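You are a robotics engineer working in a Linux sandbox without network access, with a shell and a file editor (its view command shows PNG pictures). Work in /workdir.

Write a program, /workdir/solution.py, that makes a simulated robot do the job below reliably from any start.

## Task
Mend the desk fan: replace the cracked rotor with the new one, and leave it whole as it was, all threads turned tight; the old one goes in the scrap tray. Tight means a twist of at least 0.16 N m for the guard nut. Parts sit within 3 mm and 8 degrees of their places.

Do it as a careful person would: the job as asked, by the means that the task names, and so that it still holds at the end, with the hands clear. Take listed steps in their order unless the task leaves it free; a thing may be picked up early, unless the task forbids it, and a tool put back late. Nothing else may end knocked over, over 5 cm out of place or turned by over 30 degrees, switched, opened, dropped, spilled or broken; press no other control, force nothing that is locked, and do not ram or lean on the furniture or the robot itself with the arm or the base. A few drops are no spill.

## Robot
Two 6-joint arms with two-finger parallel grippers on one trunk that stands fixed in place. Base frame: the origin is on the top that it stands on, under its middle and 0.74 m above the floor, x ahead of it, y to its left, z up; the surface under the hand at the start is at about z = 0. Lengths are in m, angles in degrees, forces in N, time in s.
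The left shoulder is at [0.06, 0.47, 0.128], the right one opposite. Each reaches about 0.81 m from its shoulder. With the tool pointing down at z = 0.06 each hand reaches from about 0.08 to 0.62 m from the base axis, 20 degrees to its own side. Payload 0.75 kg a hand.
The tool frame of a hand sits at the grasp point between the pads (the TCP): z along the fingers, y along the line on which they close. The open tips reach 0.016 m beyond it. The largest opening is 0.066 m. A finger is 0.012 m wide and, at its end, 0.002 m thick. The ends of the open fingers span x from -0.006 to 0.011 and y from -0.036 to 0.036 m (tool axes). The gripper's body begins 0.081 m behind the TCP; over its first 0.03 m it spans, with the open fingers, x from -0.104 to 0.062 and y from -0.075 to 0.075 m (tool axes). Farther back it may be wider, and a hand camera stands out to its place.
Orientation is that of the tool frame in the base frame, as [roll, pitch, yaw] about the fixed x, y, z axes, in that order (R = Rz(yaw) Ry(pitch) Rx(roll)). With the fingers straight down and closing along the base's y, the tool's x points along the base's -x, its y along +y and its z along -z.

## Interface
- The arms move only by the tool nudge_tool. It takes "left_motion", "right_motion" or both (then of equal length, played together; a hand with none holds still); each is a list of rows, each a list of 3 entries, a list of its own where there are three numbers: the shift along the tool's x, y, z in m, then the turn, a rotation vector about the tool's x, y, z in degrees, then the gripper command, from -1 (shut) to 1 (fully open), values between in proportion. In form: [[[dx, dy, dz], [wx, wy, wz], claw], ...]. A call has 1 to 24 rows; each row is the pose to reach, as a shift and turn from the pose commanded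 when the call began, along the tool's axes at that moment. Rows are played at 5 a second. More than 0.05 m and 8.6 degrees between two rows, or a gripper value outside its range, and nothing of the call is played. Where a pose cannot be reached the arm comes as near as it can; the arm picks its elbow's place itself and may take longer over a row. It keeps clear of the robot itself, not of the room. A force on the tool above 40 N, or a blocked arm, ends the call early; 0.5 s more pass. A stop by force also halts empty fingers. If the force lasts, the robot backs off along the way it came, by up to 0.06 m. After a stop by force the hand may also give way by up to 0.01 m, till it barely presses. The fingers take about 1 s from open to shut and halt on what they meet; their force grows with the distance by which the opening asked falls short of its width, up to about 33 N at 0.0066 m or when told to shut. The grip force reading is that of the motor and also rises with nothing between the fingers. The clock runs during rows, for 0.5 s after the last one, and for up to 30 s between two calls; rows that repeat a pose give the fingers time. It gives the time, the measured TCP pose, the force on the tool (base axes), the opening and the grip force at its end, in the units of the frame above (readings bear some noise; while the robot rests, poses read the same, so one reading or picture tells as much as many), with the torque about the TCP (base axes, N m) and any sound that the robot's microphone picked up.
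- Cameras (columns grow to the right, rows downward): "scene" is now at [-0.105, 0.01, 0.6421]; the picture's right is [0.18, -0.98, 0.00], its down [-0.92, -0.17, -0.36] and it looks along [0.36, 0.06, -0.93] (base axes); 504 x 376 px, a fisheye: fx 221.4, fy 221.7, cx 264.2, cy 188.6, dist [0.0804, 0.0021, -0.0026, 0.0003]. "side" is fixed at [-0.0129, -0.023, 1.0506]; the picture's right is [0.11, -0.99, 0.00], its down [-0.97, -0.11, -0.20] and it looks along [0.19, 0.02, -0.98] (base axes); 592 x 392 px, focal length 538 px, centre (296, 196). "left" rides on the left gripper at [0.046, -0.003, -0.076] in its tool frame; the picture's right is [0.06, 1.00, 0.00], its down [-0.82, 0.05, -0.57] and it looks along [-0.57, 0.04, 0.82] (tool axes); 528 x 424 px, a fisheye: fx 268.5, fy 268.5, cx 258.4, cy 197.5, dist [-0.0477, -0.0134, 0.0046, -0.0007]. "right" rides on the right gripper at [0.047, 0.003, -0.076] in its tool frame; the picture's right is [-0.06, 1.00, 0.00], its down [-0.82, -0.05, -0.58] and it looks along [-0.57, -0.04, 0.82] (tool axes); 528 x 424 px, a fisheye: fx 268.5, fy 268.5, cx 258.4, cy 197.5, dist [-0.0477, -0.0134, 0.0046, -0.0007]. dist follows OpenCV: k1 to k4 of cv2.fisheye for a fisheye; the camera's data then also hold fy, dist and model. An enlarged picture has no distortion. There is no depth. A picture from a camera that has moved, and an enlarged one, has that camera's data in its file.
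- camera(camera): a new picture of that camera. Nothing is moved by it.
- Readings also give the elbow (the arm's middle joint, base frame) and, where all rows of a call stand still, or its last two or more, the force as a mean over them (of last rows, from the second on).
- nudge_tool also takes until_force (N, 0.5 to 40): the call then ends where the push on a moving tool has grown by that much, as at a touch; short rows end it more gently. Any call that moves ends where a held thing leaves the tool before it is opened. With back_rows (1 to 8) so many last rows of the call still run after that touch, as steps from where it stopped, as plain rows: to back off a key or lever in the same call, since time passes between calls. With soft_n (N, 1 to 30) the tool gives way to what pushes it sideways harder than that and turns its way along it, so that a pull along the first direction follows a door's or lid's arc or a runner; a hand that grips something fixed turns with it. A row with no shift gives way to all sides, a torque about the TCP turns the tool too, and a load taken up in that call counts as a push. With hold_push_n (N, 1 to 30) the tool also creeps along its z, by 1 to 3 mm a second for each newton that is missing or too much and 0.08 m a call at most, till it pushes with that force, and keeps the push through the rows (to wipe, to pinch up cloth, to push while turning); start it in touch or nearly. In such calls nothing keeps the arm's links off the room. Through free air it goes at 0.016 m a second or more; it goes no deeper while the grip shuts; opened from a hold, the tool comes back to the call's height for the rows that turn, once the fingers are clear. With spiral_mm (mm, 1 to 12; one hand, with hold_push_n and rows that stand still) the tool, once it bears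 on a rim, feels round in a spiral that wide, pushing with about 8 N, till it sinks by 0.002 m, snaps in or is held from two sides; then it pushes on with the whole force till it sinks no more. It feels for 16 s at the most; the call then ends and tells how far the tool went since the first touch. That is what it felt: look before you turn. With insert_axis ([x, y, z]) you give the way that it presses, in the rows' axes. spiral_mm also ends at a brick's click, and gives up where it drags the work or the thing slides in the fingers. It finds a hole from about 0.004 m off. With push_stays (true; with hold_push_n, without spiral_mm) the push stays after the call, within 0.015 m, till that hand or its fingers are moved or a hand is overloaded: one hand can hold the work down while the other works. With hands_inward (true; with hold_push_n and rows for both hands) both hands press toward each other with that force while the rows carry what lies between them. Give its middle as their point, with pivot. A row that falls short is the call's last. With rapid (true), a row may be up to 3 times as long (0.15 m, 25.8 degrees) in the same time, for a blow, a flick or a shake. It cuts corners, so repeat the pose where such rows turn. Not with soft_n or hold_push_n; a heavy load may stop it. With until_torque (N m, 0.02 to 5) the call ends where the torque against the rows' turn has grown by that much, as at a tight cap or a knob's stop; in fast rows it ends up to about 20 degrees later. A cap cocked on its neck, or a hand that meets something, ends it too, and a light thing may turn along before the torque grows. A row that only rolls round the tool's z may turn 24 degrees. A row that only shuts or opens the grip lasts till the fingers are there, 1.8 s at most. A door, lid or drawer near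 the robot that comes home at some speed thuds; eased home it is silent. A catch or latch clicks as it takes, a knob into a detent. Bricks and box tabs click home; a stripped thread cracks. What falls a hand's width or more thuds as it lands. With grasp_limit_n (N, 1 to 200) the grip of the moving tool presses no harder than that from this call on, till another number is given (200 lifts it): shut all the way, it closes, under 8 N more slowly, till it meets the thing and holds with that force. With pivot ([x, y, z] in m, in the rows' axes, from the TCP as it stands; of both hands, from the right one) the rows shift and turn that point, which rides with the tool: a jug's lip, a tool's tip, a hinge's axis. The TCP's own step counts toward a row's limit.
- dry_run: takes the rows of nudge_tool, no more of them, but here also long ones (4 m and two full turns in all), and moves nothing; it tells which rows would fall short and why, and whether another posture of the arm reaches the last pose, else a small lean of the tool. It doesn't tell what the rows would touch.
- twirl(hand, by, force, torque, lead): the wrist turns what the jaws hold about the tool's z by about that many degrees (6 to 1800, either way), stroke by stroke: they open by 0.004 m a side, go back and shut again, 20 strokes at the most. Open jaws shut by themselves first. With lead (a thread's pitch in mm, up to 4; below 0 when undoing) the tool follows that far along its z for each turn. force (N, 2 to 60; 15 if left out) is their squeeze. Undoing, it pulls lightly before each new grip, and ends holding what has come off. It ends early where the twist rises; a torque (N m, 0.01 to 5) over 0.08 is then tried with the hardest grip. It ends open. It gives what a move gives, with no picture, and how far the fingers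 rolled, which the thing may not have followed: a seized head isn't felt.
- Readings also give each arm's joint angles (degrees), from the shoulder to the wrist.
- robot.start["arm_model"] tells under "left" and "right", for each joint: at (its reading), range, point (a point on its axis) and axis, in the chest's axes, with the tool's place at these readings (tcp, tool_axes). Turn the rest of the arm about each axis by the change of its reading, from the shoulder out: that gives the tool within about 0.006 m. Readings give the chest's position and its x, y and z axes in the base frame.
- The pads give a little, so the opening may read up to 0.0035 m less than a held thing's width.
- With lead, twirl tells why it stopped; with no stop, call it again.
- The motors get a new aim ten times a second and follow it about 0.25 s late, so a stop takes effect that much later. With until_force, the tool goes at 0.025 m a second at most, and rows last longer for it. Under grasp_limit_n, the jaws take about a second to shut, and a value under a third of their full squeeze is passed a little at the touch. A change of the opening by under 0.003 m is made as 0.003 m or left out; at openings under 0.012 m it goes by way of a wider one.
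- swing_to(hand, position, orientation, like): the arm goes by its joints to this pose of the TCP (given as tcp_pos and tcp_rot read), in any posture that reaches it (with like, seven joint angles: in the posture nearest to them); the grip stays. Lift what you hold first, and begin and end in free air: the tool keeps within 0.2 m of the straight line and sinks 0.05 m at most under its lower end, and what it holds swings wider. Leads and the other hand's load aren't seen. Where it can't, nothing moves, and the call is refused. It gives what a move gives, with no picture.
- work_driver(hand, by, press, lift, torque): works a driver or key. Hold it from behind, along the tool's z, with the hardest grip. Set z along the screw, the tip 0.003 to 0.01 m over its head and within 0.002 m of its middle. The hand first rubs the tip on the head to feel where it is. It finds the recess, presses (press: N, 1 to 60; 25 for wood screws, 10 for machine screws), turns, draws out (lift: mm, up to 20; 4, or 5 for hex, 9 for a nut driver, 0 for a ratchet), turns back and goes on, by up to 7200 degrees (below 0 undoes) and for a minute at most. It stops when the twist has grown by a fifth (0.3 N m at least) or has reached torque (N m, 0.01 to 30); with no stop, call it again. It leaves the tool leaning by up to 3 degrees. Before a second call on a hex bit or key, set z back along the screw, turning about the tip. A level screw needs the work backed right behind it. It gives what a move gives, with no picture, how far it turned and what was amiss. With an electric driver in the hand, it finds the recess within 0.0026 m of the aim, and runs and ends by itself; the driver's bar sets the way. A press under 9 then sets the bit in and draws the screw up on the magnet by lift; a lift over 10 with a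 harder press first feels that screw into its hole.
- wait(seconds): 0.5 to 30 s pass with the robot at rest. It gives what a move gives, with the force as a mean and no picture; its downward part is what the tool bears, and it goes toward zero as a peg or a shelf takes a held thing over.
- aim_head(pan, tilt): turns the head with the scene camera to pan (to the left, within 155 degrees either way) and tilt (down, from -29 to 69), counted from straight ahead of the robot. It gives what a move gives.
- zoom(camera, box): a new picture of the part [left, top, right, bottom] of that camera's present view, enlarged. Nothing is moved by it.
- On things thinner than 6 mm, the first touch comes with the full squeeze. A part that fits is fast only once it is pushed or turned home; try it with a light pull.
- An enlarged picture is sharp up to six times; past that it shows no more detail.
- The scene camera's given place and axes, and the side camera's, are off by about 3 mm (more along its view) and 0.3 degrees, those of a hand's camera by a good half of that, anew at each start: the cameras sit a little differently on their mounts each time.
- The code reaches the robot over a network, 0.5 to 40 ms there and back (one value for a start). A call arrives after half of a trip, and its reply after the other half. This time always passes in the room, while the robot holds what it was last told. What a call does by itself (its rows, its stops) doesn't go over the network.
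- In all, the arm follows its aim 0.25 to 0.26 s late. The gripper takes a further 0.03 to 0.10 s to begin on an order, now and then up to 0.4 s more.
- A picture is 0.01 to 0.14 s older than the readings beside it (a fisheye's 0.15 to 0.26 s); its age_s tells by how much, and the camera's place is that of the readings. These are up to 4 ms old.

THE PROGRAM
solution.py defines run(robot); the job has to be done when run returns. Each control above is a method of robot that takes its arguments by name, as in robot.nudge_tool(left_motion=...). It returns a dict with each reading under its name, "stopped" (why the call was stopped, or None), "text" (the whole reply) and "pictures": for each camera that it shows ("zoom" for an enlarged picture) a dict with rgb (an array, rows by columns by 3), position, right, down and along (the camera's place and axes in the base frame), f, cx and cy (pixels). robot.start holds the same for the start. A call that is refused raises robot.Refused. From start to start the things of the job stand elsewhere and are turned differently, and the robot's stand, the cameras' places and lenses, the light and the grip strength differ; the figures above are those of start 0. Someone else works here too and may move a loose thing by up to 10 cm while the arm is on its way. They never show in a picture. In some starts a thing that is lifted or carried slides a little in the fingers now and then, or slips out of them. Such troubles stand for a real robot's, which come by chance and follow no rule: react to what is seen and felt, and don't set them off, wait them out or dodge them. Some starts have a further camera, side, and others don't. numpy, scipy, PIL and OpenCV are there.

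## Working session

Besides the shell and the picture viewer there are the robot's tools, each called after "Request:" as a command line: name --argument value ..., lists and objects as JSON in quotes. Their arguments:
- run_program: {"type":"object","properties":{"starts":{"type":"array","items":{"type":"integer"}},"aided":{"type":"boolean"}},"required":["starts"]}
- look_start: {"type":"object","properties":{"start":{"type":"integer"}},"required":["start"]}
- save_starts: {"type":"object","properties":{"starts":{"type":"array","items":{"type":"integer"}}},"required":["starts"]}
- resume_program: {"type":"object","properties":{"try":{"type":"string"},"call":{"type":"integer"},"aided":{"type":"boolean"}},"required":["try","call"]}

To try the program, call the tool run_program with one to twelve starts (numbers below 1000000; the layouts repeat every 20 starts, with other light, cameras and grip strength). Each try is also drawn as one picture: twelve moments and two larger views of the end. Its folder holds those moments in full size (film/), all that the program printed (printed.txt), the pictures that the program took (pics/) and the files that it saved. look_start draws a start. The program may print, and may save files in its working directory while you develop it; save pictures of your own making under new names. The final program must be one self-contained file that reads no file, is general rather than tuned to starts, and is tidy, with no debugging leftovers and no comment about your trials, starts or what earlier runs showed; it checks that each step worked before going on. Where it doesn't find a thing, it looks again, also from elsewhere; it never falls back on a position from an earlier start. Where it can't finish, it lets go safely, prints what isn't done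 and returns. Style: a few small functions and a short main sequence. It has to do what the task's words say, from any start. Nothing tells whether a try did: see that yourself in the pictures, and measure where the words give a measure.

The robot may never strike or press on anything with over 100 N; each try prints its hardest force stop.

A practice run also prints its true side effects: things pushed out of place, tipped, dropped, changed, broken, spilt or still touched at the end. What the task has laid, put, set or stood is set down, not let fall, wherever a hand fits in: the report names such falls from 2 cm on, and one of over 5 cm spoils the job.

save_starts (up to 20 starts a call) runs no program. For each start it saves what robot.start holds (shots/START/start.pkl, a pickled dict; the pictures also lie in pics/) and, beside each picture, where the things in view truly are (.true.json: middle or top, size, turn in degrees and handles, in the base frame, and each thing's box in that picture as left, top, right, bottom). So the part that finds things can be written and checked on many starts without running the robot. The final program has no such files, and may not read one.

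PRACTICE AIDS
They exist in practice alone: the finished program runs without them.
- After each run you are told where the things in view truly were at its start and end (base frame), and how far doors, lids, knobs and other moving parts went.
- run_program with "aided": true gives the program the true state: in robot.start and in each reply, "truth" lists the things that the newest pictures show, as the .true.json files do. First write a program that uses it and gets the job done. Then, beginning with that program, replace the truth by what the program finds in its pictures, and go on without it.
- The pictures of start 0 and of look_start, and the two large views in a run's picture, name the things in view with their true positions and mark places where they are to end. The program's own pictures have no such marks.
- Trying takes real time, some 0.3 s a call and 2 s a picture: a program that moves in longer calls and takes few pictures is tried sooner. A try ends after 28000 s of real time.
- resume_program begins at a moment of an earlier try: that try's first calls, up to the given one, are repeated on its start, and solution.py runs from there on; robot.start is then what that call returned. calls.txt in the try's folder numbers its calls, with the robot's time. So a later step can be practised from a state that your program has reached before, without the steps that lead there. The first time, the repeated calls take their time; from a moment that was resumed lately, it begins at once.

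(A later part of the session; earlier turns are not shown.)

View /tmp/a.png

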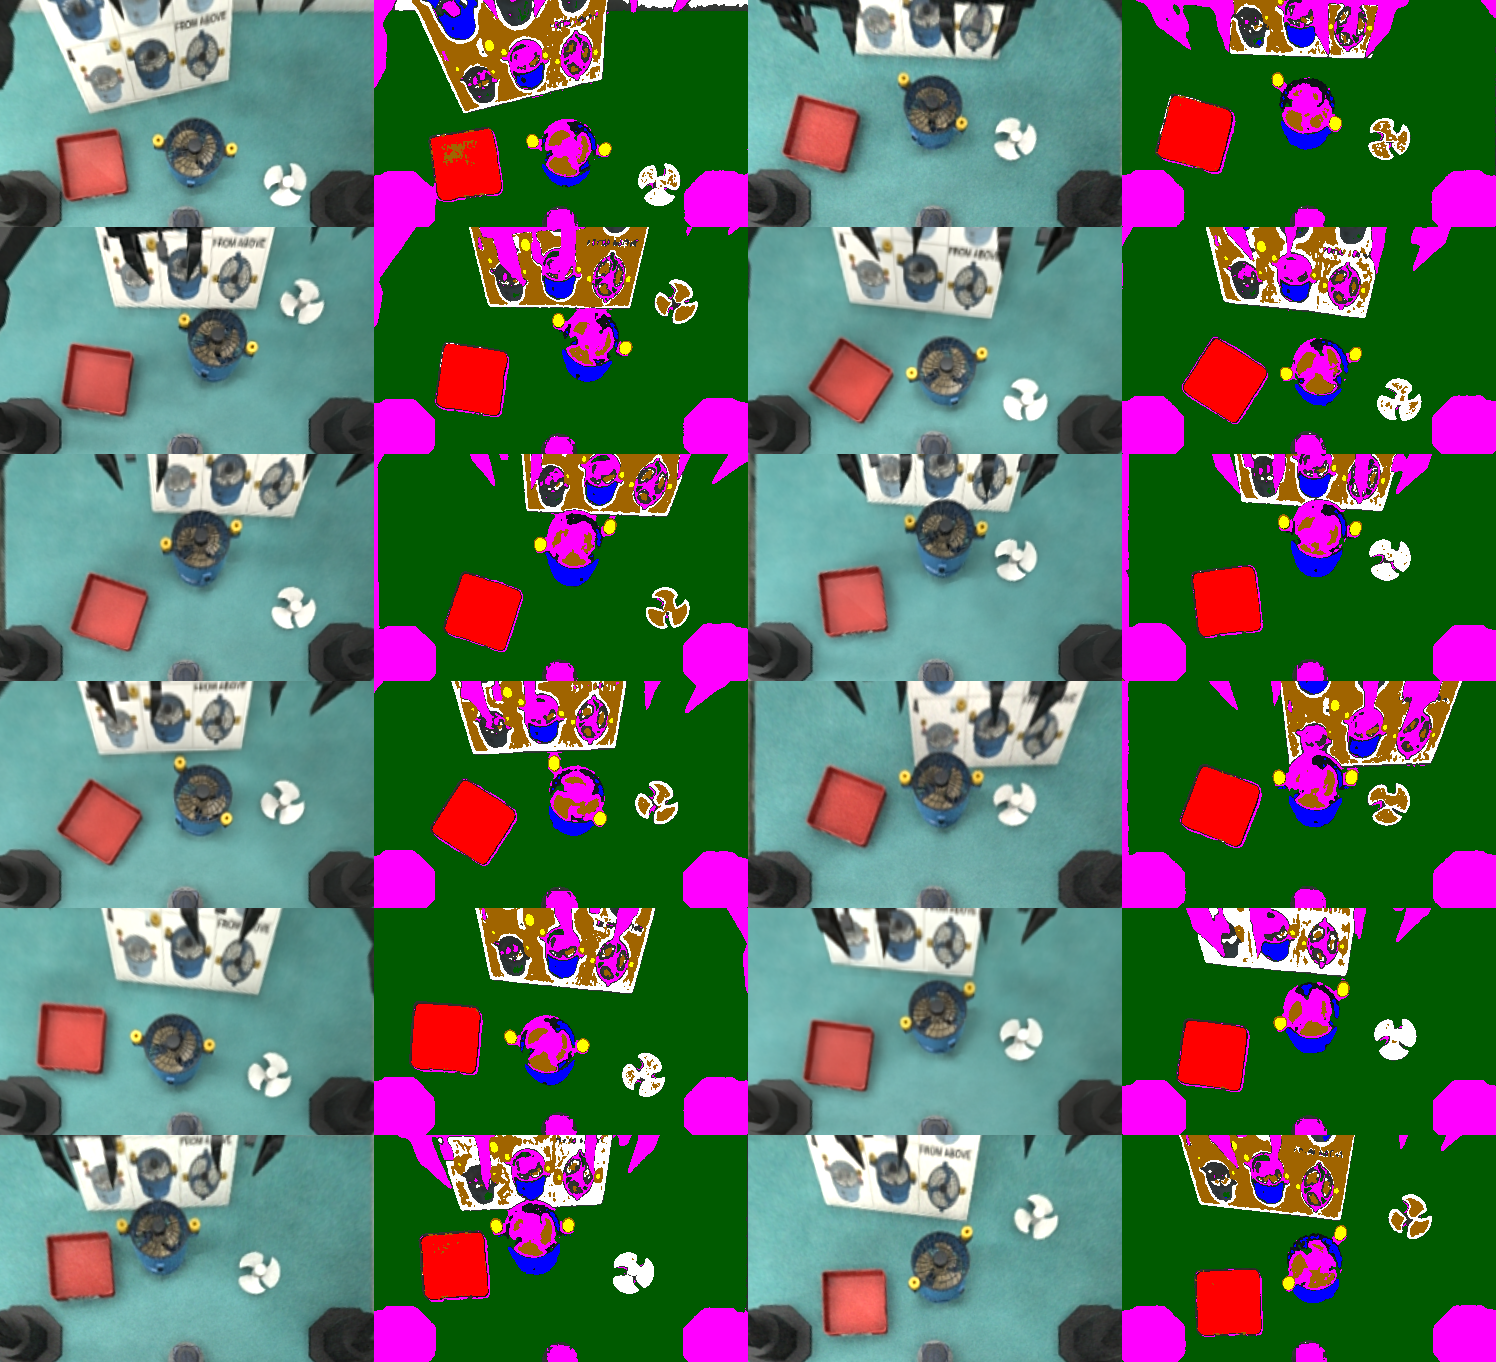

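```bash
cd /workdir && ls && cat src/1_geometry.py src/2_vision.py
```

```text
dev
pics
runs
shots
solution.py
src
start0
"""Mends a desk fan: nuts and guard off, cracked rotor to the scrap tray, new rotor on, guard and nuts back.

Poses are 4 x 4 matrices in the base frame; lengths are in m, angles in degrees. The fan's frame has its origin in
the top face of the seated guard and its x axis through the two studs. Parts are found by colour with the scene
camera and measured by fitting their outlines. The arms read a little off, so each hand measures a part again with
its own camera, close up, before it touches it.
"""
from collections import namedtuple

import cv2
import numpy as np
from numpy.linalg import inv, norm
from scipy.spatial.transform import Rotation


class Trouble(Exception):
    """A step did not work out."""


# ---------------------------------------------------------------- Poses

UP = np.array([0.0, 0.0, 1.0])


def turn(vector):
    return Rotation.from_rotvec(vector, degrees=True).as_matrix()


def turn_of(rotation):
    return Rotation.from_matrix(rotation).as_rotvec(degrees=True)


def pose(position=(0, 0, 0), rotation=np.eye(3)):
    T = np.eye(4)
    T[:3, :3], T[:3, 3] = rotation, position
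    return T


def spin(yaw):
    return pose(rotation=turn(UP * yaw))


def above(T, height):
    return pose(UP * height) @ T


def apply(T, points):
    return np.asarray(points) @ T[:3, :3].T + T[:3, 3]


def moved(T, step):
    return pose(T[:3, 3] + step[:3], turn(step[3:]) @ T[:3, :3])


def offset(T, start):
    """The shift and turn, in base axes, that lead from start to T."""
    return np.r_[T[:3, 3] - start[:3, 3], turn_of(T[:3, :3] @ start[:3, :3].T)]


def bearing(vector):
    return np.degrees(np.arctan2(vector[1], vector[0]))


def wrapped(angle, period=360):
    return (angle + period / 2) % period - period / 2


def apart(A, B):
    return norm(A[:2, 3] - B[:2, 3])


def tilt_of(T):
    return np.degrees(np.arccos(np.clip(T[2, 2], -1, 1)))


def hand_down(yaw, lean=0.0):
    """A tool that points down, with its camera opposite to yaw and leaning back to that side."""
    return spin(yaw) @ pose(rotation=turn([0, 180 - lean, 0]))


# ---------------------------------------------------------------- Pictures

def is_mat(r, g, b):
    return (g > 1.2 * r) & (g > 40) & (b < 1.13 * g) & (b > 0.75 * g)


class View:
    """A picture with its camera, white-balanced on the mat; hand is the one that carries the camera."""

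    def __init__(self, picture, hand=None, gain=None):
        self.eye = np.array(picture['position'])
        self.axes = np.array([picture['right'], picture['down'], picture['along']])
        self.focal = np.array([picture['f'], picture.get('fy', picture['f'])])
        self.centre = np.array([picture['cx'], picture['cy']])
        self.fisheye = picture['dist'] if picture.get('model') == 'fisheye' else None
        self.hand = hand
        if hand:
            self.tool, self.opening = hand.at, hand.opening
            self.eye = self.eye + hand.at[:3, :3] @ hand.camera_error
        rgb = picture['rgb'].astype(np.float32)
        if gain is None:
            mat = rgb[is_mat(*rgb.transpose(2, 0, 1))]
            gain = [105, 165, 160] / np.median(mat, 0) if len(mat) > 500 else np.ones(3)
        self.gain = gain
        self.rgb = (rgb * gain).astype(np.float32)
        self.size = np.array(rgb.shape[1::-1])

    def bent(self, angle):
        return angle * np.polyval([*self.fisheye[::-1], 1], angle**2)

    def pixels(self, points):
        q = (np.asarray(points) - self.eye) @ self.axes.T
        if self.fisheye is None:
            return self.centre + self.focal * q[..., :2] / np.maximum(q[..., 2:], 1e-6)
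        r = norm(q[..., :2], axis=-1, keepdims=True) + 1e-12
        return self.centre + self.focal * q[..., :2] / r * self.bent(np.arctan2(r, q[..., 2:]))

    def sample(self, pixels):
        uv = np.asarray(pixels, np.float32)
        return cv2.remap(self.rgb, uv[..., 0], uv[..., 1], cv2.INTER_LINEAR, borderMode=cv2.BORDER_REPLICATE)

    def shows(self, points):
        """Which points are in the picture and not behind the fingers."""
        uv = self.pixels(points)
        inside = np.all((uv > 4) & (uv < self.size - 5), -1)
        if not self.hand:
            return inside
        if self.fisheye is not None:
            inside &= norm(uv - self.centre, axis=-1) < 0.93 * self.focal[0]
        eye = apply(inv(self.tool), self.eye)
        ray = apply(inv(self.tool), points) - eye
        slope = ray / np.maximum(-ray[..., :1], 1e-6)
        front, back = eye + slope * (eye[0] - 0.006), eye + slope * (eye[0] + 0.009)
        outside = np.maximum(np.abs(front[..., 1]) - self.opening / 2, 0)
        finger = (np.abs(back[..., 1]) > self.opening / 2 - 0.002) & (front[..., 2] < np.maximum(0.025 - 0.8 * outside, -0.005))
        return inside & ~finger & (front[..., 2] > -0.062)


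CELL = 0.003
TABLE = np.stack(np.meshgrid(np.arange(0.0, 0.68, CELL), np.arange(-0.56, 0.56, CELL), [0.0], indexing='ij'), -1)[:, :, 0]


def plan_view(view, colour, level):
    """Where that colour is seen on a level plane, as a mask over TABLE."""
    points = TABLE + UP * level
    return (colour(*view.sample(view.pixels(points)).transpose(2, 0, 1)) & view.shows(points)).astype(np.uint8)


def blobs(view, part, level):
    """The middles of the patches that have the part's colour and about its size."""
    mask = cv2.morphologyEx(plan_view(view, part.colour, level), cv2.MORPH_OPEN, np.ones((3, 3)))
    grown = cv2.dilate(mask, np.ones((part.gap, part.gap)))
    count, labels = cv2.connectedComponents(grown)
    patches = [TABLE[(labels == i) & (mask > 0)][:, :2] for i in range(1, count)]
    return [(p.min(0) + p.max(0)) / 2 for p in patches if 0.6 < np.ptp(p, axis=0).max() / part.size < 1.6]


# ---------------------------------------------------------------- Outlines of the parts
# An outline is a table of edge points: position, tangent, outward direction and the colour step across the edge.

GREY, YELLOW, BLUE = np.array([0.6, 0, -1]) / 45, np.array([1, 0, -1]) / 80, np.array([0, -1, 1]) / 35
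REDDISH, BRIGHT, DARK = np.array([1, 0, 0]) / 70, np.array([0.3, 0.3, 0.4]) / 50, np.array([0, -1, 0]) / 70
STUD = 0.09


def edge_table(points, tangents, outward, colour):
    return np.hstack([points, *(np.broadcast_to(c, points.shape) for c in (tangents, outward, colour))])


def circle(radius, z, colour, count, side=1):
    a = (np.arange(count) + 0.5) * 2 * np.pi / count
    outward = np.stack([np.cos(a), np.sin(a), 0 * a], 1)
    return edge_table(outward * radius + UP * z, np.cross(UP, outward), side * outward, colour)


def line(a, b, outward, colour, count):
    a, along = np.array(a), np.subtract(b, a)
    return edge_table(a + np.outer((np.arange(count) + 0.5) / count, along), along / norm(along), outward, colour)


def facing(edges, eye):
    return np.sum(edges[:, 6:9] * (eye - edges[:, :3]), 1) > 0


def slab(edges, thickness, eye, bevel=0.0):
    """The silhouette of a plate with these top edges: of a side that faces the eye, the lower edge shows."""
    edges = edges.copy()
    edges[:, 2] -= np.where(facing(edges, eye), thickness - bevel, bevel)
    side = np.cross(edges[:, 3:6], eye - edges[:, :3])
    side *= np.sign(np.sum(side * edges[:, 6:9], 1, keepdims=True)) / norm(side, axis=1, keepdims=True)
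    edges[:, :3] += bevel * (side - edges[:, 6:9])
    return edges


def lugs(z, colour):
    ends = [line((0.1022 * s, -0.01, z), (0.1022 * s, 0.01, z), (s, 0, 0), colour, 7) for s in (-1, 1)]
    sides = [line((0.081 * s, 0.0119 * t, z), (0.1 * s, 0.0119 * t, z), (0, t, 0), colour, 7) for s in (-1, 1) for t in (-1, 1)]
    return np.vstack(ends + sides)


def nut_edges(eye):
    return slab(circle(0.01305, 0.015, YELLOW, 48), 0.01, eye)


def guard_edges(eye):
    rim = circle(0.075, 0, GREY, 120)
    return slab(np.vstack([rim[np.abs(rim[:, 1]) > 0.016], circle(0.0704, 0, GREY, 100, -1), lugs(0, GREY)]), 0.004, eye)


def housing_edges(eye):
    rim, inner = circle(0.0753, -0.004, BLUE, 120), circle(0.0716, -0.004, BRIGHT, 100, -1)
    rim[facing(rim, eye), 9:] = BRIGHT
    return np.vstack([rim[np.abs(rim[:, 1]) > 0.016], inner[facing(inner, eye)], slab(lugs(-0.004, BLUE), 0.008, eye, 0.0015)])


def blade_edges():
    """The three blades' borders, from knots of radius (mm), angle and height (mm)."""
    knots = np.array([(20, -27.6, 0.6), (34, -28.7, 0.6), (48, -27, 0.7), (61.5, -21.4, 0.9), (64.4, 12, 6),
                      (64.3, 43, 10.1), (57.3, 73.3, 13.8), (45, 62.5, 13.3), (33, 54.4, 13.3), (20, 48.2, 13)])
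    borders = []
    for first, t in ((0, np.linspace(0.2, 0.85, 9)), (3, np.linspace(0.15, 0.97, 22)), (6, np.linspace(0.05, 0.75, 9))):
        curve = np.polyfit(np.linspace(0, 1, 4), knots[first:first + 4], 3)[::-1]
        r, a, z = np.polynomial.polynomial.polyval([t, t + 0.001], curve)
        for b in np.radians([a, a + 120, a + 240]):
            p, q = np.stack([r * np.cos(b), r * np.sin(b), z], -1) / 1000
            along = (q - p) / norm(q - p, axis=1, keepdims=True)
            borders.append(edge_table(p, along, np.cross(along, UP), REDDISH))
    return np.vstack(borders)


def tray_edges(eye):
    sides = [(turn(UP * a)[:, 0], turn(UP * a)[:, 1]) for a in (0, 90, 180, 270)]
    rim = [line(0.09 * n - 0.07 * t + 0.03 * UP, 0.09 * n + 0.07 * t + 0.03 * UP, n, REDDISH - BRIGHT, 20) for n, t in sides]
    return slab(np.vstack(rim), 0.03, eye)


BLADES = blade_edges()
FINGERS = np.vstack([line(np.multiply(a, (1, s, 1)), np.multiply(b, (1, s, 1)), np.multiply(outward, (1, s, 1)), DARK, count)
                     for s in (-1, 1) for a, b, outward, count in (
                         ((-0.0013, 0.033, 0.0135), (-0.0111, 0.033, -0.043), (0, -1, 0), 14),
                         ((0.0, 0.033, 0.0163), (0.007, 0.033, 0.0163), (0, -1, 0), 5),
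                         ((0.0096, 0.0352, 0.014), (0.017, 0.043, -0.016), (1, 0, 0), 12))])

# size, gap: of its coloured patch (m) and of the gaps in it (cells); period: of its symmetry, 0 if round;
# rest: height of its origin on the mat; grip: height of the TCP over its origin; width: between the fingers
Part = namedtuple('Part', 'name edges colour size gap period rest grip width', defaults=(0.0, 0.0, 0.0))
NUT = Part('nut', nut_edges, lambda r, g, b: (r > b + 55) & (g > b + 40) & (b < 0.6 * r), 0.026, 1, 0, 0.0, 0.0215, 0.0248)
GUARD = Part('guard', guard_edges, lambda r, g, b: (g < 125) & (np.abs(b - r) < 22), 0.036, 1, 180, 0.004, 0.020, 0.0344)
NEW_ROTOR = Part('new rotor', lambda eye: BLADES, lambda r, g, b: (r > 165) & (np.abs(r - b) < 35), 0.125, 3, 120, 0.0, 0.033, 0.0324)
OLD_ROTOR = NEW_ROTOR._replace(name='cracked rotor', colour=lambda r, g, b: (r > b + 12) & (g > b + 8) & (b > 0.45 * r))
HOUSING = Part('fan', housing_edges, lambda r, g, b: (b > g + 15) & (b > r + 35), 0.16, 9, 180, 0.099)
COVERED_FAN = HOUSING._replace(edges=guard_edges)
TRAY = Part('scrap tray', tray_edges, lambda r, g, b: r > g + 50, 0.19, 3, 90)


def behind(part, disc, radius):
    """The part without the edges that a disc hides; disc is its pose in the part's frame."""
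    def edges(eye):
        table = part.edges(eye)
        a, b = apply(inv(disc), eye), apply(inv(disc), table[:, :3])
        crossing = a + (b - a) * a[2] / (a[2] - b[:, 2:])
        return table[(norm(crossing, axis=1) > radius) | (b[:, 2] > 0)]
    return part._replace(edges=edges)


def about_stud(part, x):
    """The part with its origin moved to the stud at x."""
    return part._replace(edges=lambda eye: part.edges(eye + (x, 0, 0)) - np.r_[x, np.zeros(11)])


# ---------------------------------------------------------------- Fitting outlines to a picture

def seen_edges(view, T, outline):
    """The visible edge points, with their pixels and their outward normals in the picture."""
    edges = outline(apply(inv(T), view.eye))
    edges = edges[view.shows(apply(T, edges[:, :3]))]
    uv, along, out = (view.pixels(apply(T, edges[:, :3] + 1e-4 * d)) for d in (0, edges[:, 3:6], edges[:, 6:9]))
    normals = (along - uv)[:, ::-1] * [1, -1] / (norm(along - uv, axis=1, keepdims=True) + 1e-12)
    return edges, uv, normals * np.sign(np.sum(normals * (out - uv), 1, keepdims=True))


def nearest_steps(view, uv, normals, colours, reach):
    """How far along each normal the expected colour step lies (px), and how strong it is."""
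    steps = np.arange(-reach - 1.5, reach + 1.6, 0.5)
    across, along = uv[:, None] + normals[:, None] * steps[:, None], (normals[:, ::-1] * [1, -1])[:, None]
    profile = np.einsum('ijk,ik->ij', sum(view.sample(across + s * along) for s in (-1, 0, 1)) / 3, colours)
    drop, steps = profile[:, :-4] - profile[:, 4:], steps[2:-2]
    peak = (drop[:, 1:-1] >= drop[:, :-2]) & (drop[:, 1:-1] > drop[:, 2:])
    best = 1 + np.argmax(np.minimum(drop[:, 1:-1], 1.5) * peak * (1 - 0.4 * (steps[1:-1] / reach)**2), 1)
    rows = np.arange(len(uv))
    a, b, c = (drop[rows, best + i] for i in (-1, 0, 1))
    return steps[best] + 0.25 * (a - c) / np.minimum(a - 2 * b + c, -1e-6), b * peak[rows, best - 1]


def refine(view, T, outline, spread, prior, reaches=(8, 6, 4, 3, 2, 2)):
    """The pose near T whose outline fits best, held to prior within spread, and the share of it that fits."""
    trust = 1 / np.asarray(spread)**2
    for reach in reaches:
        edges, uv, normals = seen_edges(view, T, outline)
        if len(edges) < 12:
            return T, 0.0
        shift, strength = nearest_steps(view, uv, normals, edges[:, 9:], reach)
        J = np.stack([np.sum((view.pixels(apply(moved(T, step), edges[:, :3])) - uv) * normals, 1) / step.sum()
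                      for step in np.diag([1e-4] * 3 + [0.05] * 3)], 1)
        x = np.zeros(6)
        for scale in np.geomspace(reach, max(0.5, reach / 4), 6):
            weight = np.clip(2 * strength - 0.3, 0, 1) / (1 + ((shift - J @ x) / scale)**2)**2
            x = np.linalg.solve(J.T * weight @ J + np.diag(trust), J.T * weight @ shift - trust * offset(T, prior))
        T = moved(T, x)
    DEBUG.update(uv=uv, n=normals, shift=shift, miss=shift - J @ x, strength=strength, edges=edges, sd=np.sqrt(np.diag(inv(J.T * weight @ J + np.diag(trust)))))  #DEV
    return T, np.mean((np.abs(shift - J @ x) < 1) & (strength > 0.25))


def best_shift(view, T, outline, span):
    """The level shift of T, up to span, that lays its outline best on the picture: (score, pose)."""
    edges, _, normals = seen_edges(view, T, outline)
    if len(edges) < 12:
        return -1.0, T
    edges, normals = edges[::1 + len(edges) // 120], normals[::1 + len(edges) // 120]
    steps = np.linspace(-span, span, 1 + 2 * int(np.ceil(span * view.focal[0] / (3 * norm(T[:3, 3] - view.eye)))))
    shifts = np.stack(np.meshgrid(steps, steps, [0.0]), -1).reshape(-1, 3)
    uv = view.pixels(apply(T, edges[:, :3]) + shifts[:, None])
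    contrast = np.einsum('ijk,jk->ij', view.sample(uv - 2 * normals) - view.sample(uv + 2 * normals), edges[:, 9:])
    scores = np.clip(contrast, -0.5, 1).mean(1)
    return scores.max(), pose(shifts[scores.argmax()]) @ T


def fit(view, part, guess, span, yaw_span=0, rise=0.006, tilt=3.0):
    """The part's pose within about span, yaw_span, rise and tilt of guess, and the quality of the fit (0 to 1)."""
    yaws = np.arange(-yaw_span, yaw_span + 1, 6) if part.period else [0]
    starts = [best_shift(view, above(guess, z) @ spin(yaw), part.edges, span) for yaw in yaws for z in (-rise, 0, rise)]
    spread = [span, span, rise] + ([tilt, tilt, 4] if part.period else [0.1] * 3)
    fits = [refine(view, T, part.edges, spread, pose(guess[:3, 3], T[:3, :3])) for _, T in sorted(starts, key=lambda s: -s[0])[:6]]
    log_fit(view, part, guess, fits, spread)  #DEV
    return max(fits, key=lambda found: found[1])
```

```bash
cd /workdir && cat dev/arm.py dev/both.py dev/hooks.py dev/off.py dev/b.sh dev/last.sh dev/pics.sh; ls dev; ls tries 2>/dev/null | tail -5
```

```text
def hand_down(yaw, lean=0.0):
    return turn([0, 0, yaw]) @ turn([0, 180 + lean, 0])

def camera_pose(picture):
    axes = np.array([picture['right'], picture['down'], picture['along']]).T
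    return pose(picture['position'], Rotation.from_matrix(axes).as_matrix())

STIFFNESS = np.array([150, 150, 250, 50, 80, 13])
GAIN = 0.7
LOG = []; V = 0
class Hand:
    def __init__(self, robot, side):
        self.robot, self.side, self.claw = robot, side, 1.0
        self.take(robot.start)
        self.aim, self.bias = self.at, np.array([0, 0, 0.004, 0, 0, 0])
        self.model = robot.start['arm_model'][side]
        self.mount = inv(camera_pose(robot.start['pictures'][side])) @ self.at
        self.shoulder = np.array(robot.start['arm_model'][side]['point'][1]) + robot.start['chest position']

    def take(self, reply):
        self.reply = reply
        self.at = pose(reply[self.side + '_tcp_pos'], Rotation.from_euler('xyz', reply[self.side + '_tcp_rot'], degrees=True).as_matrix())
        self.joints = reply[self.side + '_joint angles']
        self.opening = reply[self.side + '_opening']
        self.force = np.array(reply[self.side + '_force'])
        return reply

    def play(self, poses, **options):
        for i in range(0, len(poses), 24):
            steps = [inv(self.aim) @ T for T in poses[i:i + 24]]
            rows = [[S[:3, 3].tolist(), Rotation.from_matrix(S[:3, :3]).as_rotvec(degrees=True).tolist(), self.claw] for S in steps]
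            self.take(self.robot.nudge_tool(**{self.side + '_motion': rows}, **options))
            self.aim = poses[i:i + 24][-1]
            if self.reply['stopped']:
                print('STOP', self.side, self.reply['stopped'])
                self.aim = self.at
            AIMS[self.side, self.reply['time_s']] = self.aim, self.claw; save_aims()
            if self.reply['stopped']:
                return False
        return True

    def go(self, T, step=0.035, hold=0, **options):
        x = offset(T, self.aim)
        count = int(max(1, np.ceil(np.linalg.norm(x[:3]) / step), np.ceil(np.linalg.norm(x[3:]) / 8)))
        return self.play([moved(self.aim, x * i / count) for i in range(1, count + 1)] + [T] * hold, **options)

    def jacobian(self):
        m, T, axes, points = self.model, np.eye(4), [], []
        for i in (0, 1, 3, 4, 5, 6):
            axes.append(T[:3, :3] @ m['axis'][i])
            points.append(apply(T, m['point'][i]))
            R = turn(axes[-1] * (self.joints[i] - m['at'][i]))
            T = pose(points[-1] - R @ points[-1], R) @ T
        return np.vstack([np.radians(np.cross(axes, apply(T, m['tcp']) - np.array(points))).T, np.array(axes).T])

    def yielding(self, force):
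        J = self.jacobian()
        J[3:] = np.radians(J[3:])
        J = np.degrees(J)
        x = J @ (J[:3].T @ force / STIFFNESS)
        return np.r_[x[:3], np.degrees(x[3:])]

    def raised(self, T, degrees):
        axis = np.cross(T[:3, 3] - self.shoulder, UP)
        R = turn(axis * degrees / np.linalg.norm(axis))
        return pose(self.shoulder - R @ self.shoulder, R) @ T

    def lower(self, T):
        """Arrive from above, so that the shoulder's play is always taken up the same way."""
        aim = moved(T, self.bias)
        x = offset(self.raised(aim, 3.5), self.aim)
        count = int(max(1, np.ceil(np.linalg.norm(x[:3]) / 0.035), np.ceil(np.linalg.norm(x[3:]) / 8)))
        return self.play([moved(self.aim, x * i / count) for i in range(1, count + 1)] + [self.raised(aim, a) for a in (3.5, 2, 1, 0.5, 0.2, 0, 0)])

    def settle(self, T, within=0.001, tries=5, depth=0.002):
        errs = []
        for i in range(tries):
            x = offset(T, self.at)
            errs.append((x[:3] * 1000).round(1).tolist())
            if np.linalg.norm(x[:2]) < within and abs(x[2]) < depth and np.linalg.norm(x[3:]) < 1.5:
                break
            self.lower(T)
            self.bias += GAIN * offset(T, self.at)
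        if V: print('  settle', errs, (offset(T, self.at) * K6).round(1), (self.bias * K6).round(1))

    def roll(self, degrees, advance=0.0, rate=20, **options):
        count = int(np.ceil(abs(degrees) / rate))
        return self.play([self.aim @ pose([0, 0, advance * i / count], turn([0, 0, degrees * i / count])) for i in range(1, count + 1)], **options)

    def grip(self, opening, **options):
        self.claw = float(np.clip(opening / 0.033 - 1, -1, 1))
        return self.play([self.aim] * 2, **options)

    def look(self):
        self.seen = self.robot.camera(camera=self.side)
        picture = self.seen['pictures'][self.side]
        self.at = camera_pose(picture) @ self.mount
        return View(picture, self.at, self.opening)

    def zoom(self, view, point, half):
        u, v = np.clip(view.pixels(np.array(point)), half, np.array(view.rgb.shape[1::-1]) - half)
        reply = self.robot.zoom(camera=self.side, box=[int(u - half), int(v - half), int(u + half), int(v + half)])
        return View(reply['pictures']['zoom'], self.at, self.opening, view.gain)

def truth(r, name):
    return [t for t in r['truth'] if t['name'] == name and 'centre' in t]
def tell(h, tag):
    r = h.reply; s = h.side
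    extra = [l for l in r['text'].split('\n') if not l.startswith(('left_', 'right_', 'chest', 'head', 'time_s', 'left joints', 'right joints'))]
    print(tag, r['time_s'], r[s+'_tcp_pos'], r[s+'_tcp_rot'], 'F', r[s+'_force'], 'T', r[s+'_wrist_torque'], 'open', r[s+'_opening'], r[s+'_finger_force'], 'j', r[s+'_joint angles'], extra)
def show(r, *names):
    for n in names:
        print('   truth', n, [(t['centre'], t['yaw'], t['tilt']) for t in truth(r, n)])
np.set_printoptions(precision=4, suppress=True, linewidth=200)

AIMS = {}
def save_aims():
    import pickle
    pickle.dump(AIMS, open('aims.pkl', 'wb'))
def resumed(robot, start, run=None, sync=False):
    import pickle, glob
    s = pickle.load(open(f'/workdir/shots/{start}/start.pkl', 'rb'))
    now = robot.start
    robot.start = s
    hands = Hand(robot, 'left'), Hand(robot, 'right')
    r = robot.wait(seconds=0.5)
    for h in hands:
        h.take(r); h.aim = h.at
        h.claw = -1.0 if r[h.side + '_finger_force'] > 8 else h.opening / .033 - 1
        if run:
            log = pickle.load(open(glob.glob(f'/workdir/runs/{run}*/**/aims.pkl', recursive=True)[0], 'rb'))
            past = [k for k in log if k[0] == h.side and k[1] < r['time_s'] - .45]
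            if past: h.aim, h.claw = log[max(past)]
        if sync:
            h.take(robot.swing_to(hand=h.side, position=r[h.side + '_tcp_pos'], orientation=r[h.side + '_tcp_rot'], like=h.joints))
        AIMS[h.side, 0] = h.aim, h.claw
    return hands
def heading(H, p):
    d = np.asarray(p)[:2] - H.shoulder[:2]
    return np.degrees(np.arctan2(d[1], d[0]))
def over(H, T, p, lean=0):
    P = apply(T, p)
    yaw = heading(H, P) - np.degrees(np.arctan2(T[1, 0], T[0, 0]))
    return T @ pose(p, hand_down(yaw, lean))
def up(T, z): return moved(T, np.r_[0, 0, z, 0, 0, 0])
def both(L, R, TL, TR, n=3):
    rows = {}
    for h, T in ((L, TL), (R, TR)):
        x = offset(T, h.aim)
        S = [inv(h.aim) @ moved(h.aim, x * min(1, i / n)) for i in range(1, n + 1)]
        rows[h.side + '_motion'] = [[s[:3, 3].tolist(), Rotation.from_matrix(s[:3, :3]).as_rotvec(degrees=True).tolist(), h.claw] for s in S]
    r = L.robot.nudge_tool(**rows)
    L.take(r); R.take(r); L.aim, R.aim = TL, TR
    if r['stopped'] or 'reach' in r['text']: print('STOP', r['stopped'], [l for l in r['text'].split('\n') if 'reach' in l])
    return r
K6 = np.array([1000, 1000, 1000, 1, 1, 1])
DEBUG = {}
K6 = np.array([1000, 1000, 1000, 1, 1, 1])
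np.set_printoptions(precision=4, suppress=True, linewidth=200)
FITS = []
QUIET = False
def f1(x): return '[' + ' '.join('%.1f' % v for v in x) + ']'
def log(*a):
    if not QUIET: print('%4d %5.0f' % (TAPE.n, TAPE.time) if 'TAPE' in globals() else '', *a)
def log_fit(view, part, guess, fits, spread):
    T, q = max(fits, key=lambda f: f[1]); DEBUG.clear()
    refine(view, T, part.edges, spread, T, (2,))
    FITS.append((TAPE.n if 'TAPE' in globals() else 0, part.name, view, dict(DEBUG), T, q))
    log('  fit', part.name, 'q %.2f' % q, 'n', len(DEBUG.get('uv', [])), 'd', f1(offset(T, guess) * K6), 'sd', f1(DEBUG.get('sd', np.zeros(6)) * K6), 'at', f1(T[:3, 3] * 1000), 'yaw %.0f tilt %.1f' % (bearing(T[:, 0]), tilt_of(T)))
import sys, pickle, glob, re, json, time; sys.path.insert(0,'/workdir/dev')
for f in sorted(glob.glob('/workdir/src/*.py')) + ['/workdir/dev/hooks.py']: exec(compile(open(f).read(), f, 'exec'))
from util import load; from draw import *
def start(i): return pickle.load(open(f'/workdir/shots/{i}/start.pkl','rb'))
def things(i): return json.load(open(glob.glob(f'/workdir/shots/{i}/pics/*scene.true.json')[0]))['things']
cd /workdir; cat dev/vis.py dev/arm.py dev/models.py dev/both.py dev/${1:-e1}.py > solution.py
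cd /workdir; D=$(ls -d runs/* | tail -1); cat $D/printed.txt | cut -c1-${W:-600}; F=$(ls $D/pics/*.png | grep -v /000_); [ -n "$F" ] && python3 dev/mont.py /tmp/b.png ${1:-4} ${2:-.9} $F
cd /workdir; D=$(ls -d runs/* | tail -1); F=$(ls $D/pics/*.png | grep -v /000_ | tail -${3:-12}); python3 dev/mont.py /tmp/b.png ${1:-4} ${2:-.9} $F
arm.py
b.sh
base.py
both.py
draw.py
e1.py
e2.py
hooks.py
last.sh
lay.py
models.py
mont.py
off.py
pics.sh
t1.py
t2.py
t3.py
t4.py
t5.py
t6.py
util.py
vis.py
vis0.py
```

```bash
cd /workdir && cat dev/e1.py; echo ------; cat dev/e2.py; echo -----; cat dev/util.py dev/draw.py dev/mont.py dev/lay.py; ls runs; ls runs/030_start1; cat runs/030_start1/calls.txt | tail -8 | cut -c1-300
```

```text
def run(robot):
    global V; V = 1
    L, R = resumed(robot, 1, run='029')
    def st(tag, pic=False):
        r = R.look() and R.seen if pic else R.reply
        print(tag, R.force, R.reply['right_wrist_torque'], R.opening, R.joints[6], [(t['centre'], t['yaw'], t['tilt']) for t in truth(r, 'guard nut')[1:] + truth(r, 'desk fan')] if pic else '', [l for l in R.reply['text'].split('\n') if 'heard' in l or 'stop' in l])
    st('start', True)
    for i in range(16):
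        R.roll(1.0 if i < 8 else 3, rate=1); st(i, i % 4 == 3)
    for i in range(10):
        R.roll(-2, rate=1); st(-i, i % 3 == 2)
------
def run(robot):
    import pickle
    L, R = resumed(robot, 1, sync=True)
    fan = pose([.307, -.003, .099], turn([0, 0, -109]))
    R.go(up(R.aim, .1)); base = over(R, fan, [0, 0, .06]); R.go(base, hold=2)
    J = R.jacobian(); at0 = R.at; out = []
    for j, size, n in ((1, .25, 10), (2, .1, 10), (4, .15, 8), (0, .06, 8), (3, .15, 8)):
        c = np.zeros(6); seq = []
        for s in [1] * n + [-1] * (2 * n) + [1] * n:
            c[j] += s * size
            R.play([moved(base, J @ c)])
            q = np.linalg.solve(J, offset(R.at, base)); seq.append((c[j], q[j])); out.append((j, c.copy(), q))
        print(j, ' '.join(f'{a:.2f}:{b:.2f}' for a, b in seq))
    pickle.dump(out, open('hyst.pkl', 'wb'))
-----
import json, numpy as np, cv2
from PIL import Image
def load(path):
    path = path.replace('.png','').replace('.json','')
    p = json.load(open(path+'.json'))
    for k in ('position','right','down','along','dist'):
        if k in p: p[k] = np.array(p[k])
    p['rgb'] = np.array(Image.open(path+'.png').convert('RGB'))
    return p
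import numpy as np, cv2
from PIL import Image
def draw(view, dbg, scale=2, crop=None, text=''):
    im=np.clip(view.rgb,0,255).astype(np.uint8)
    im=cv2.resize(im,None,fx=scale,fy=scale,interpolation=cv2.INTER_CUBIC)
    if 'uv' in dbg:
      for uv,n,s,m,st in zip(dbg['uv'],dbg['n'],dbg['shift'],dbg['miss'],dbg['strength']):
        q=((uv+n*(s-m)+.5)*scale-.5)
        cv2.circle(im,(int(round(q[0])),int(round(q[1]))),1,(0,255,0) if abs(m)<1 and st>.25 else (255,0,0),-1)
    if crop: im=im[crop[1]*scale:crop[3]*scale,crop[0]*scale:crop[2]*scale].copy()
    cv2.putText(im,text,(3,14),0,.5,(255,0,255),1)
    return im
def sheet(ims,cols,path):
    h=max(i.shape[0] for i in ims); w=max(i.shape[1] for i in ims)
    W=np.zeros((h*((len(ims)+cols-1)//cols),w*min(cols,len(ims)),3),np.uint8)
    for k,i in enumerate(ims): W[k//cols*h:k//cols*h+i.shape[0],k%cols*w:k%cols*w+i.shape[1]]=i
    Image.fromarray(W).save(path)
import sys
from PIL import Image, ImageDraw
def mont(files, out, cols=3, scale=1.0):
    ims=[Image.open(f).convert('RGB') for f in files]
    ims=[i.resize((int(i.width*scale),int(i.height*scale)),Image.LANCZOS) for i in ims]
    w=max(i.width for i in ims); h=max(i.height for i in ims)
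    W=Image.new('RGB',(w*min(cols,len(ims)),h*((len(ims)+cols-1)//cols)))
    for k,(i,f) in enumerate(zip(ims,files)):
        ImageDraw.Draw(i).text((3,3),'/'.join(f.split('/')[-3:]).replace('/pics',''),fill=(255,0,255))
        W.paste(i,(w*(k%cols),h*(k//cols)))
    W.save(out)
if __name__=='__main__':
    mont(sys.argv[4:],sys.argv[1],int(sys.argv[2]),float(sys.argv[3]))
import json,glob,numpy as np
for i in range(20):
    t=json.load(open(glob.glob(f'shots/{i}/pics/*scene.true.json')[0]))['things']
    g=lambda n:[x for x in t if x['name']==n and 'centre' in x]
    f=g('desk fan')[0]; l=g('leaflet')[0]; r=g('new rotor')[0]; tr=g('scrap tray')[0]
    a=np.radians(l['yaw']); n=np.array([-np.sin(a),np.cos(a)]); d=np.array(l['centre'][:2])-f['centre'][:2]
    c=np.array(f['centre'][:2])
    print(i,'fan',f['centre'][:2],f['yaw'],'dL %.2f dR %.2f'%(np.linalg.norm(c-[.06,.47]),np.linalg.norm(c-[.06,-.47])),'leaf',l['centre'][:2],l['yaw'],'n %.3f side %.3f'%(d@n,d@[np.cos(a),np.sin(a)]),'rotor',r['centre'][:2],'d %.2f sh %.2f'%(np.linalg.norm(c-r['centre'][:2]),np.linalg.norm(np.array([.06,-.47])-r['centre'][:2])),'tray',tr['centre'][:2],tr['yaw'],'d %.2f'%np.linalg.norm(c-tr['centre'][:2]))
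002_start0
003_start1
004_start1
005_start1
006_start1
007_start3
008_start1
009_start1
010_start1
011_start1
012_start1
013_start1
014_start1
015_start1
016_start1
017_start1
018_start1
019_start1
020_start1
021_start1
022_start1
023_start1
024_start1
025_start1
026_start1
027_start1
028_start1
029_start1
030_start1
aims.pkl
calls.txt
film
film.png
pics
printed.txt
solution.py
504 651.5 s nudge_tool
505 652.4 s nudge_tool
506 652.5 s camera
507 653.4 s nudge_tool
508 654.4 s nudge_tool
509 655.3 s nudge_tool
510 655.4 s camera
511 656.4 s nudge_tool
```

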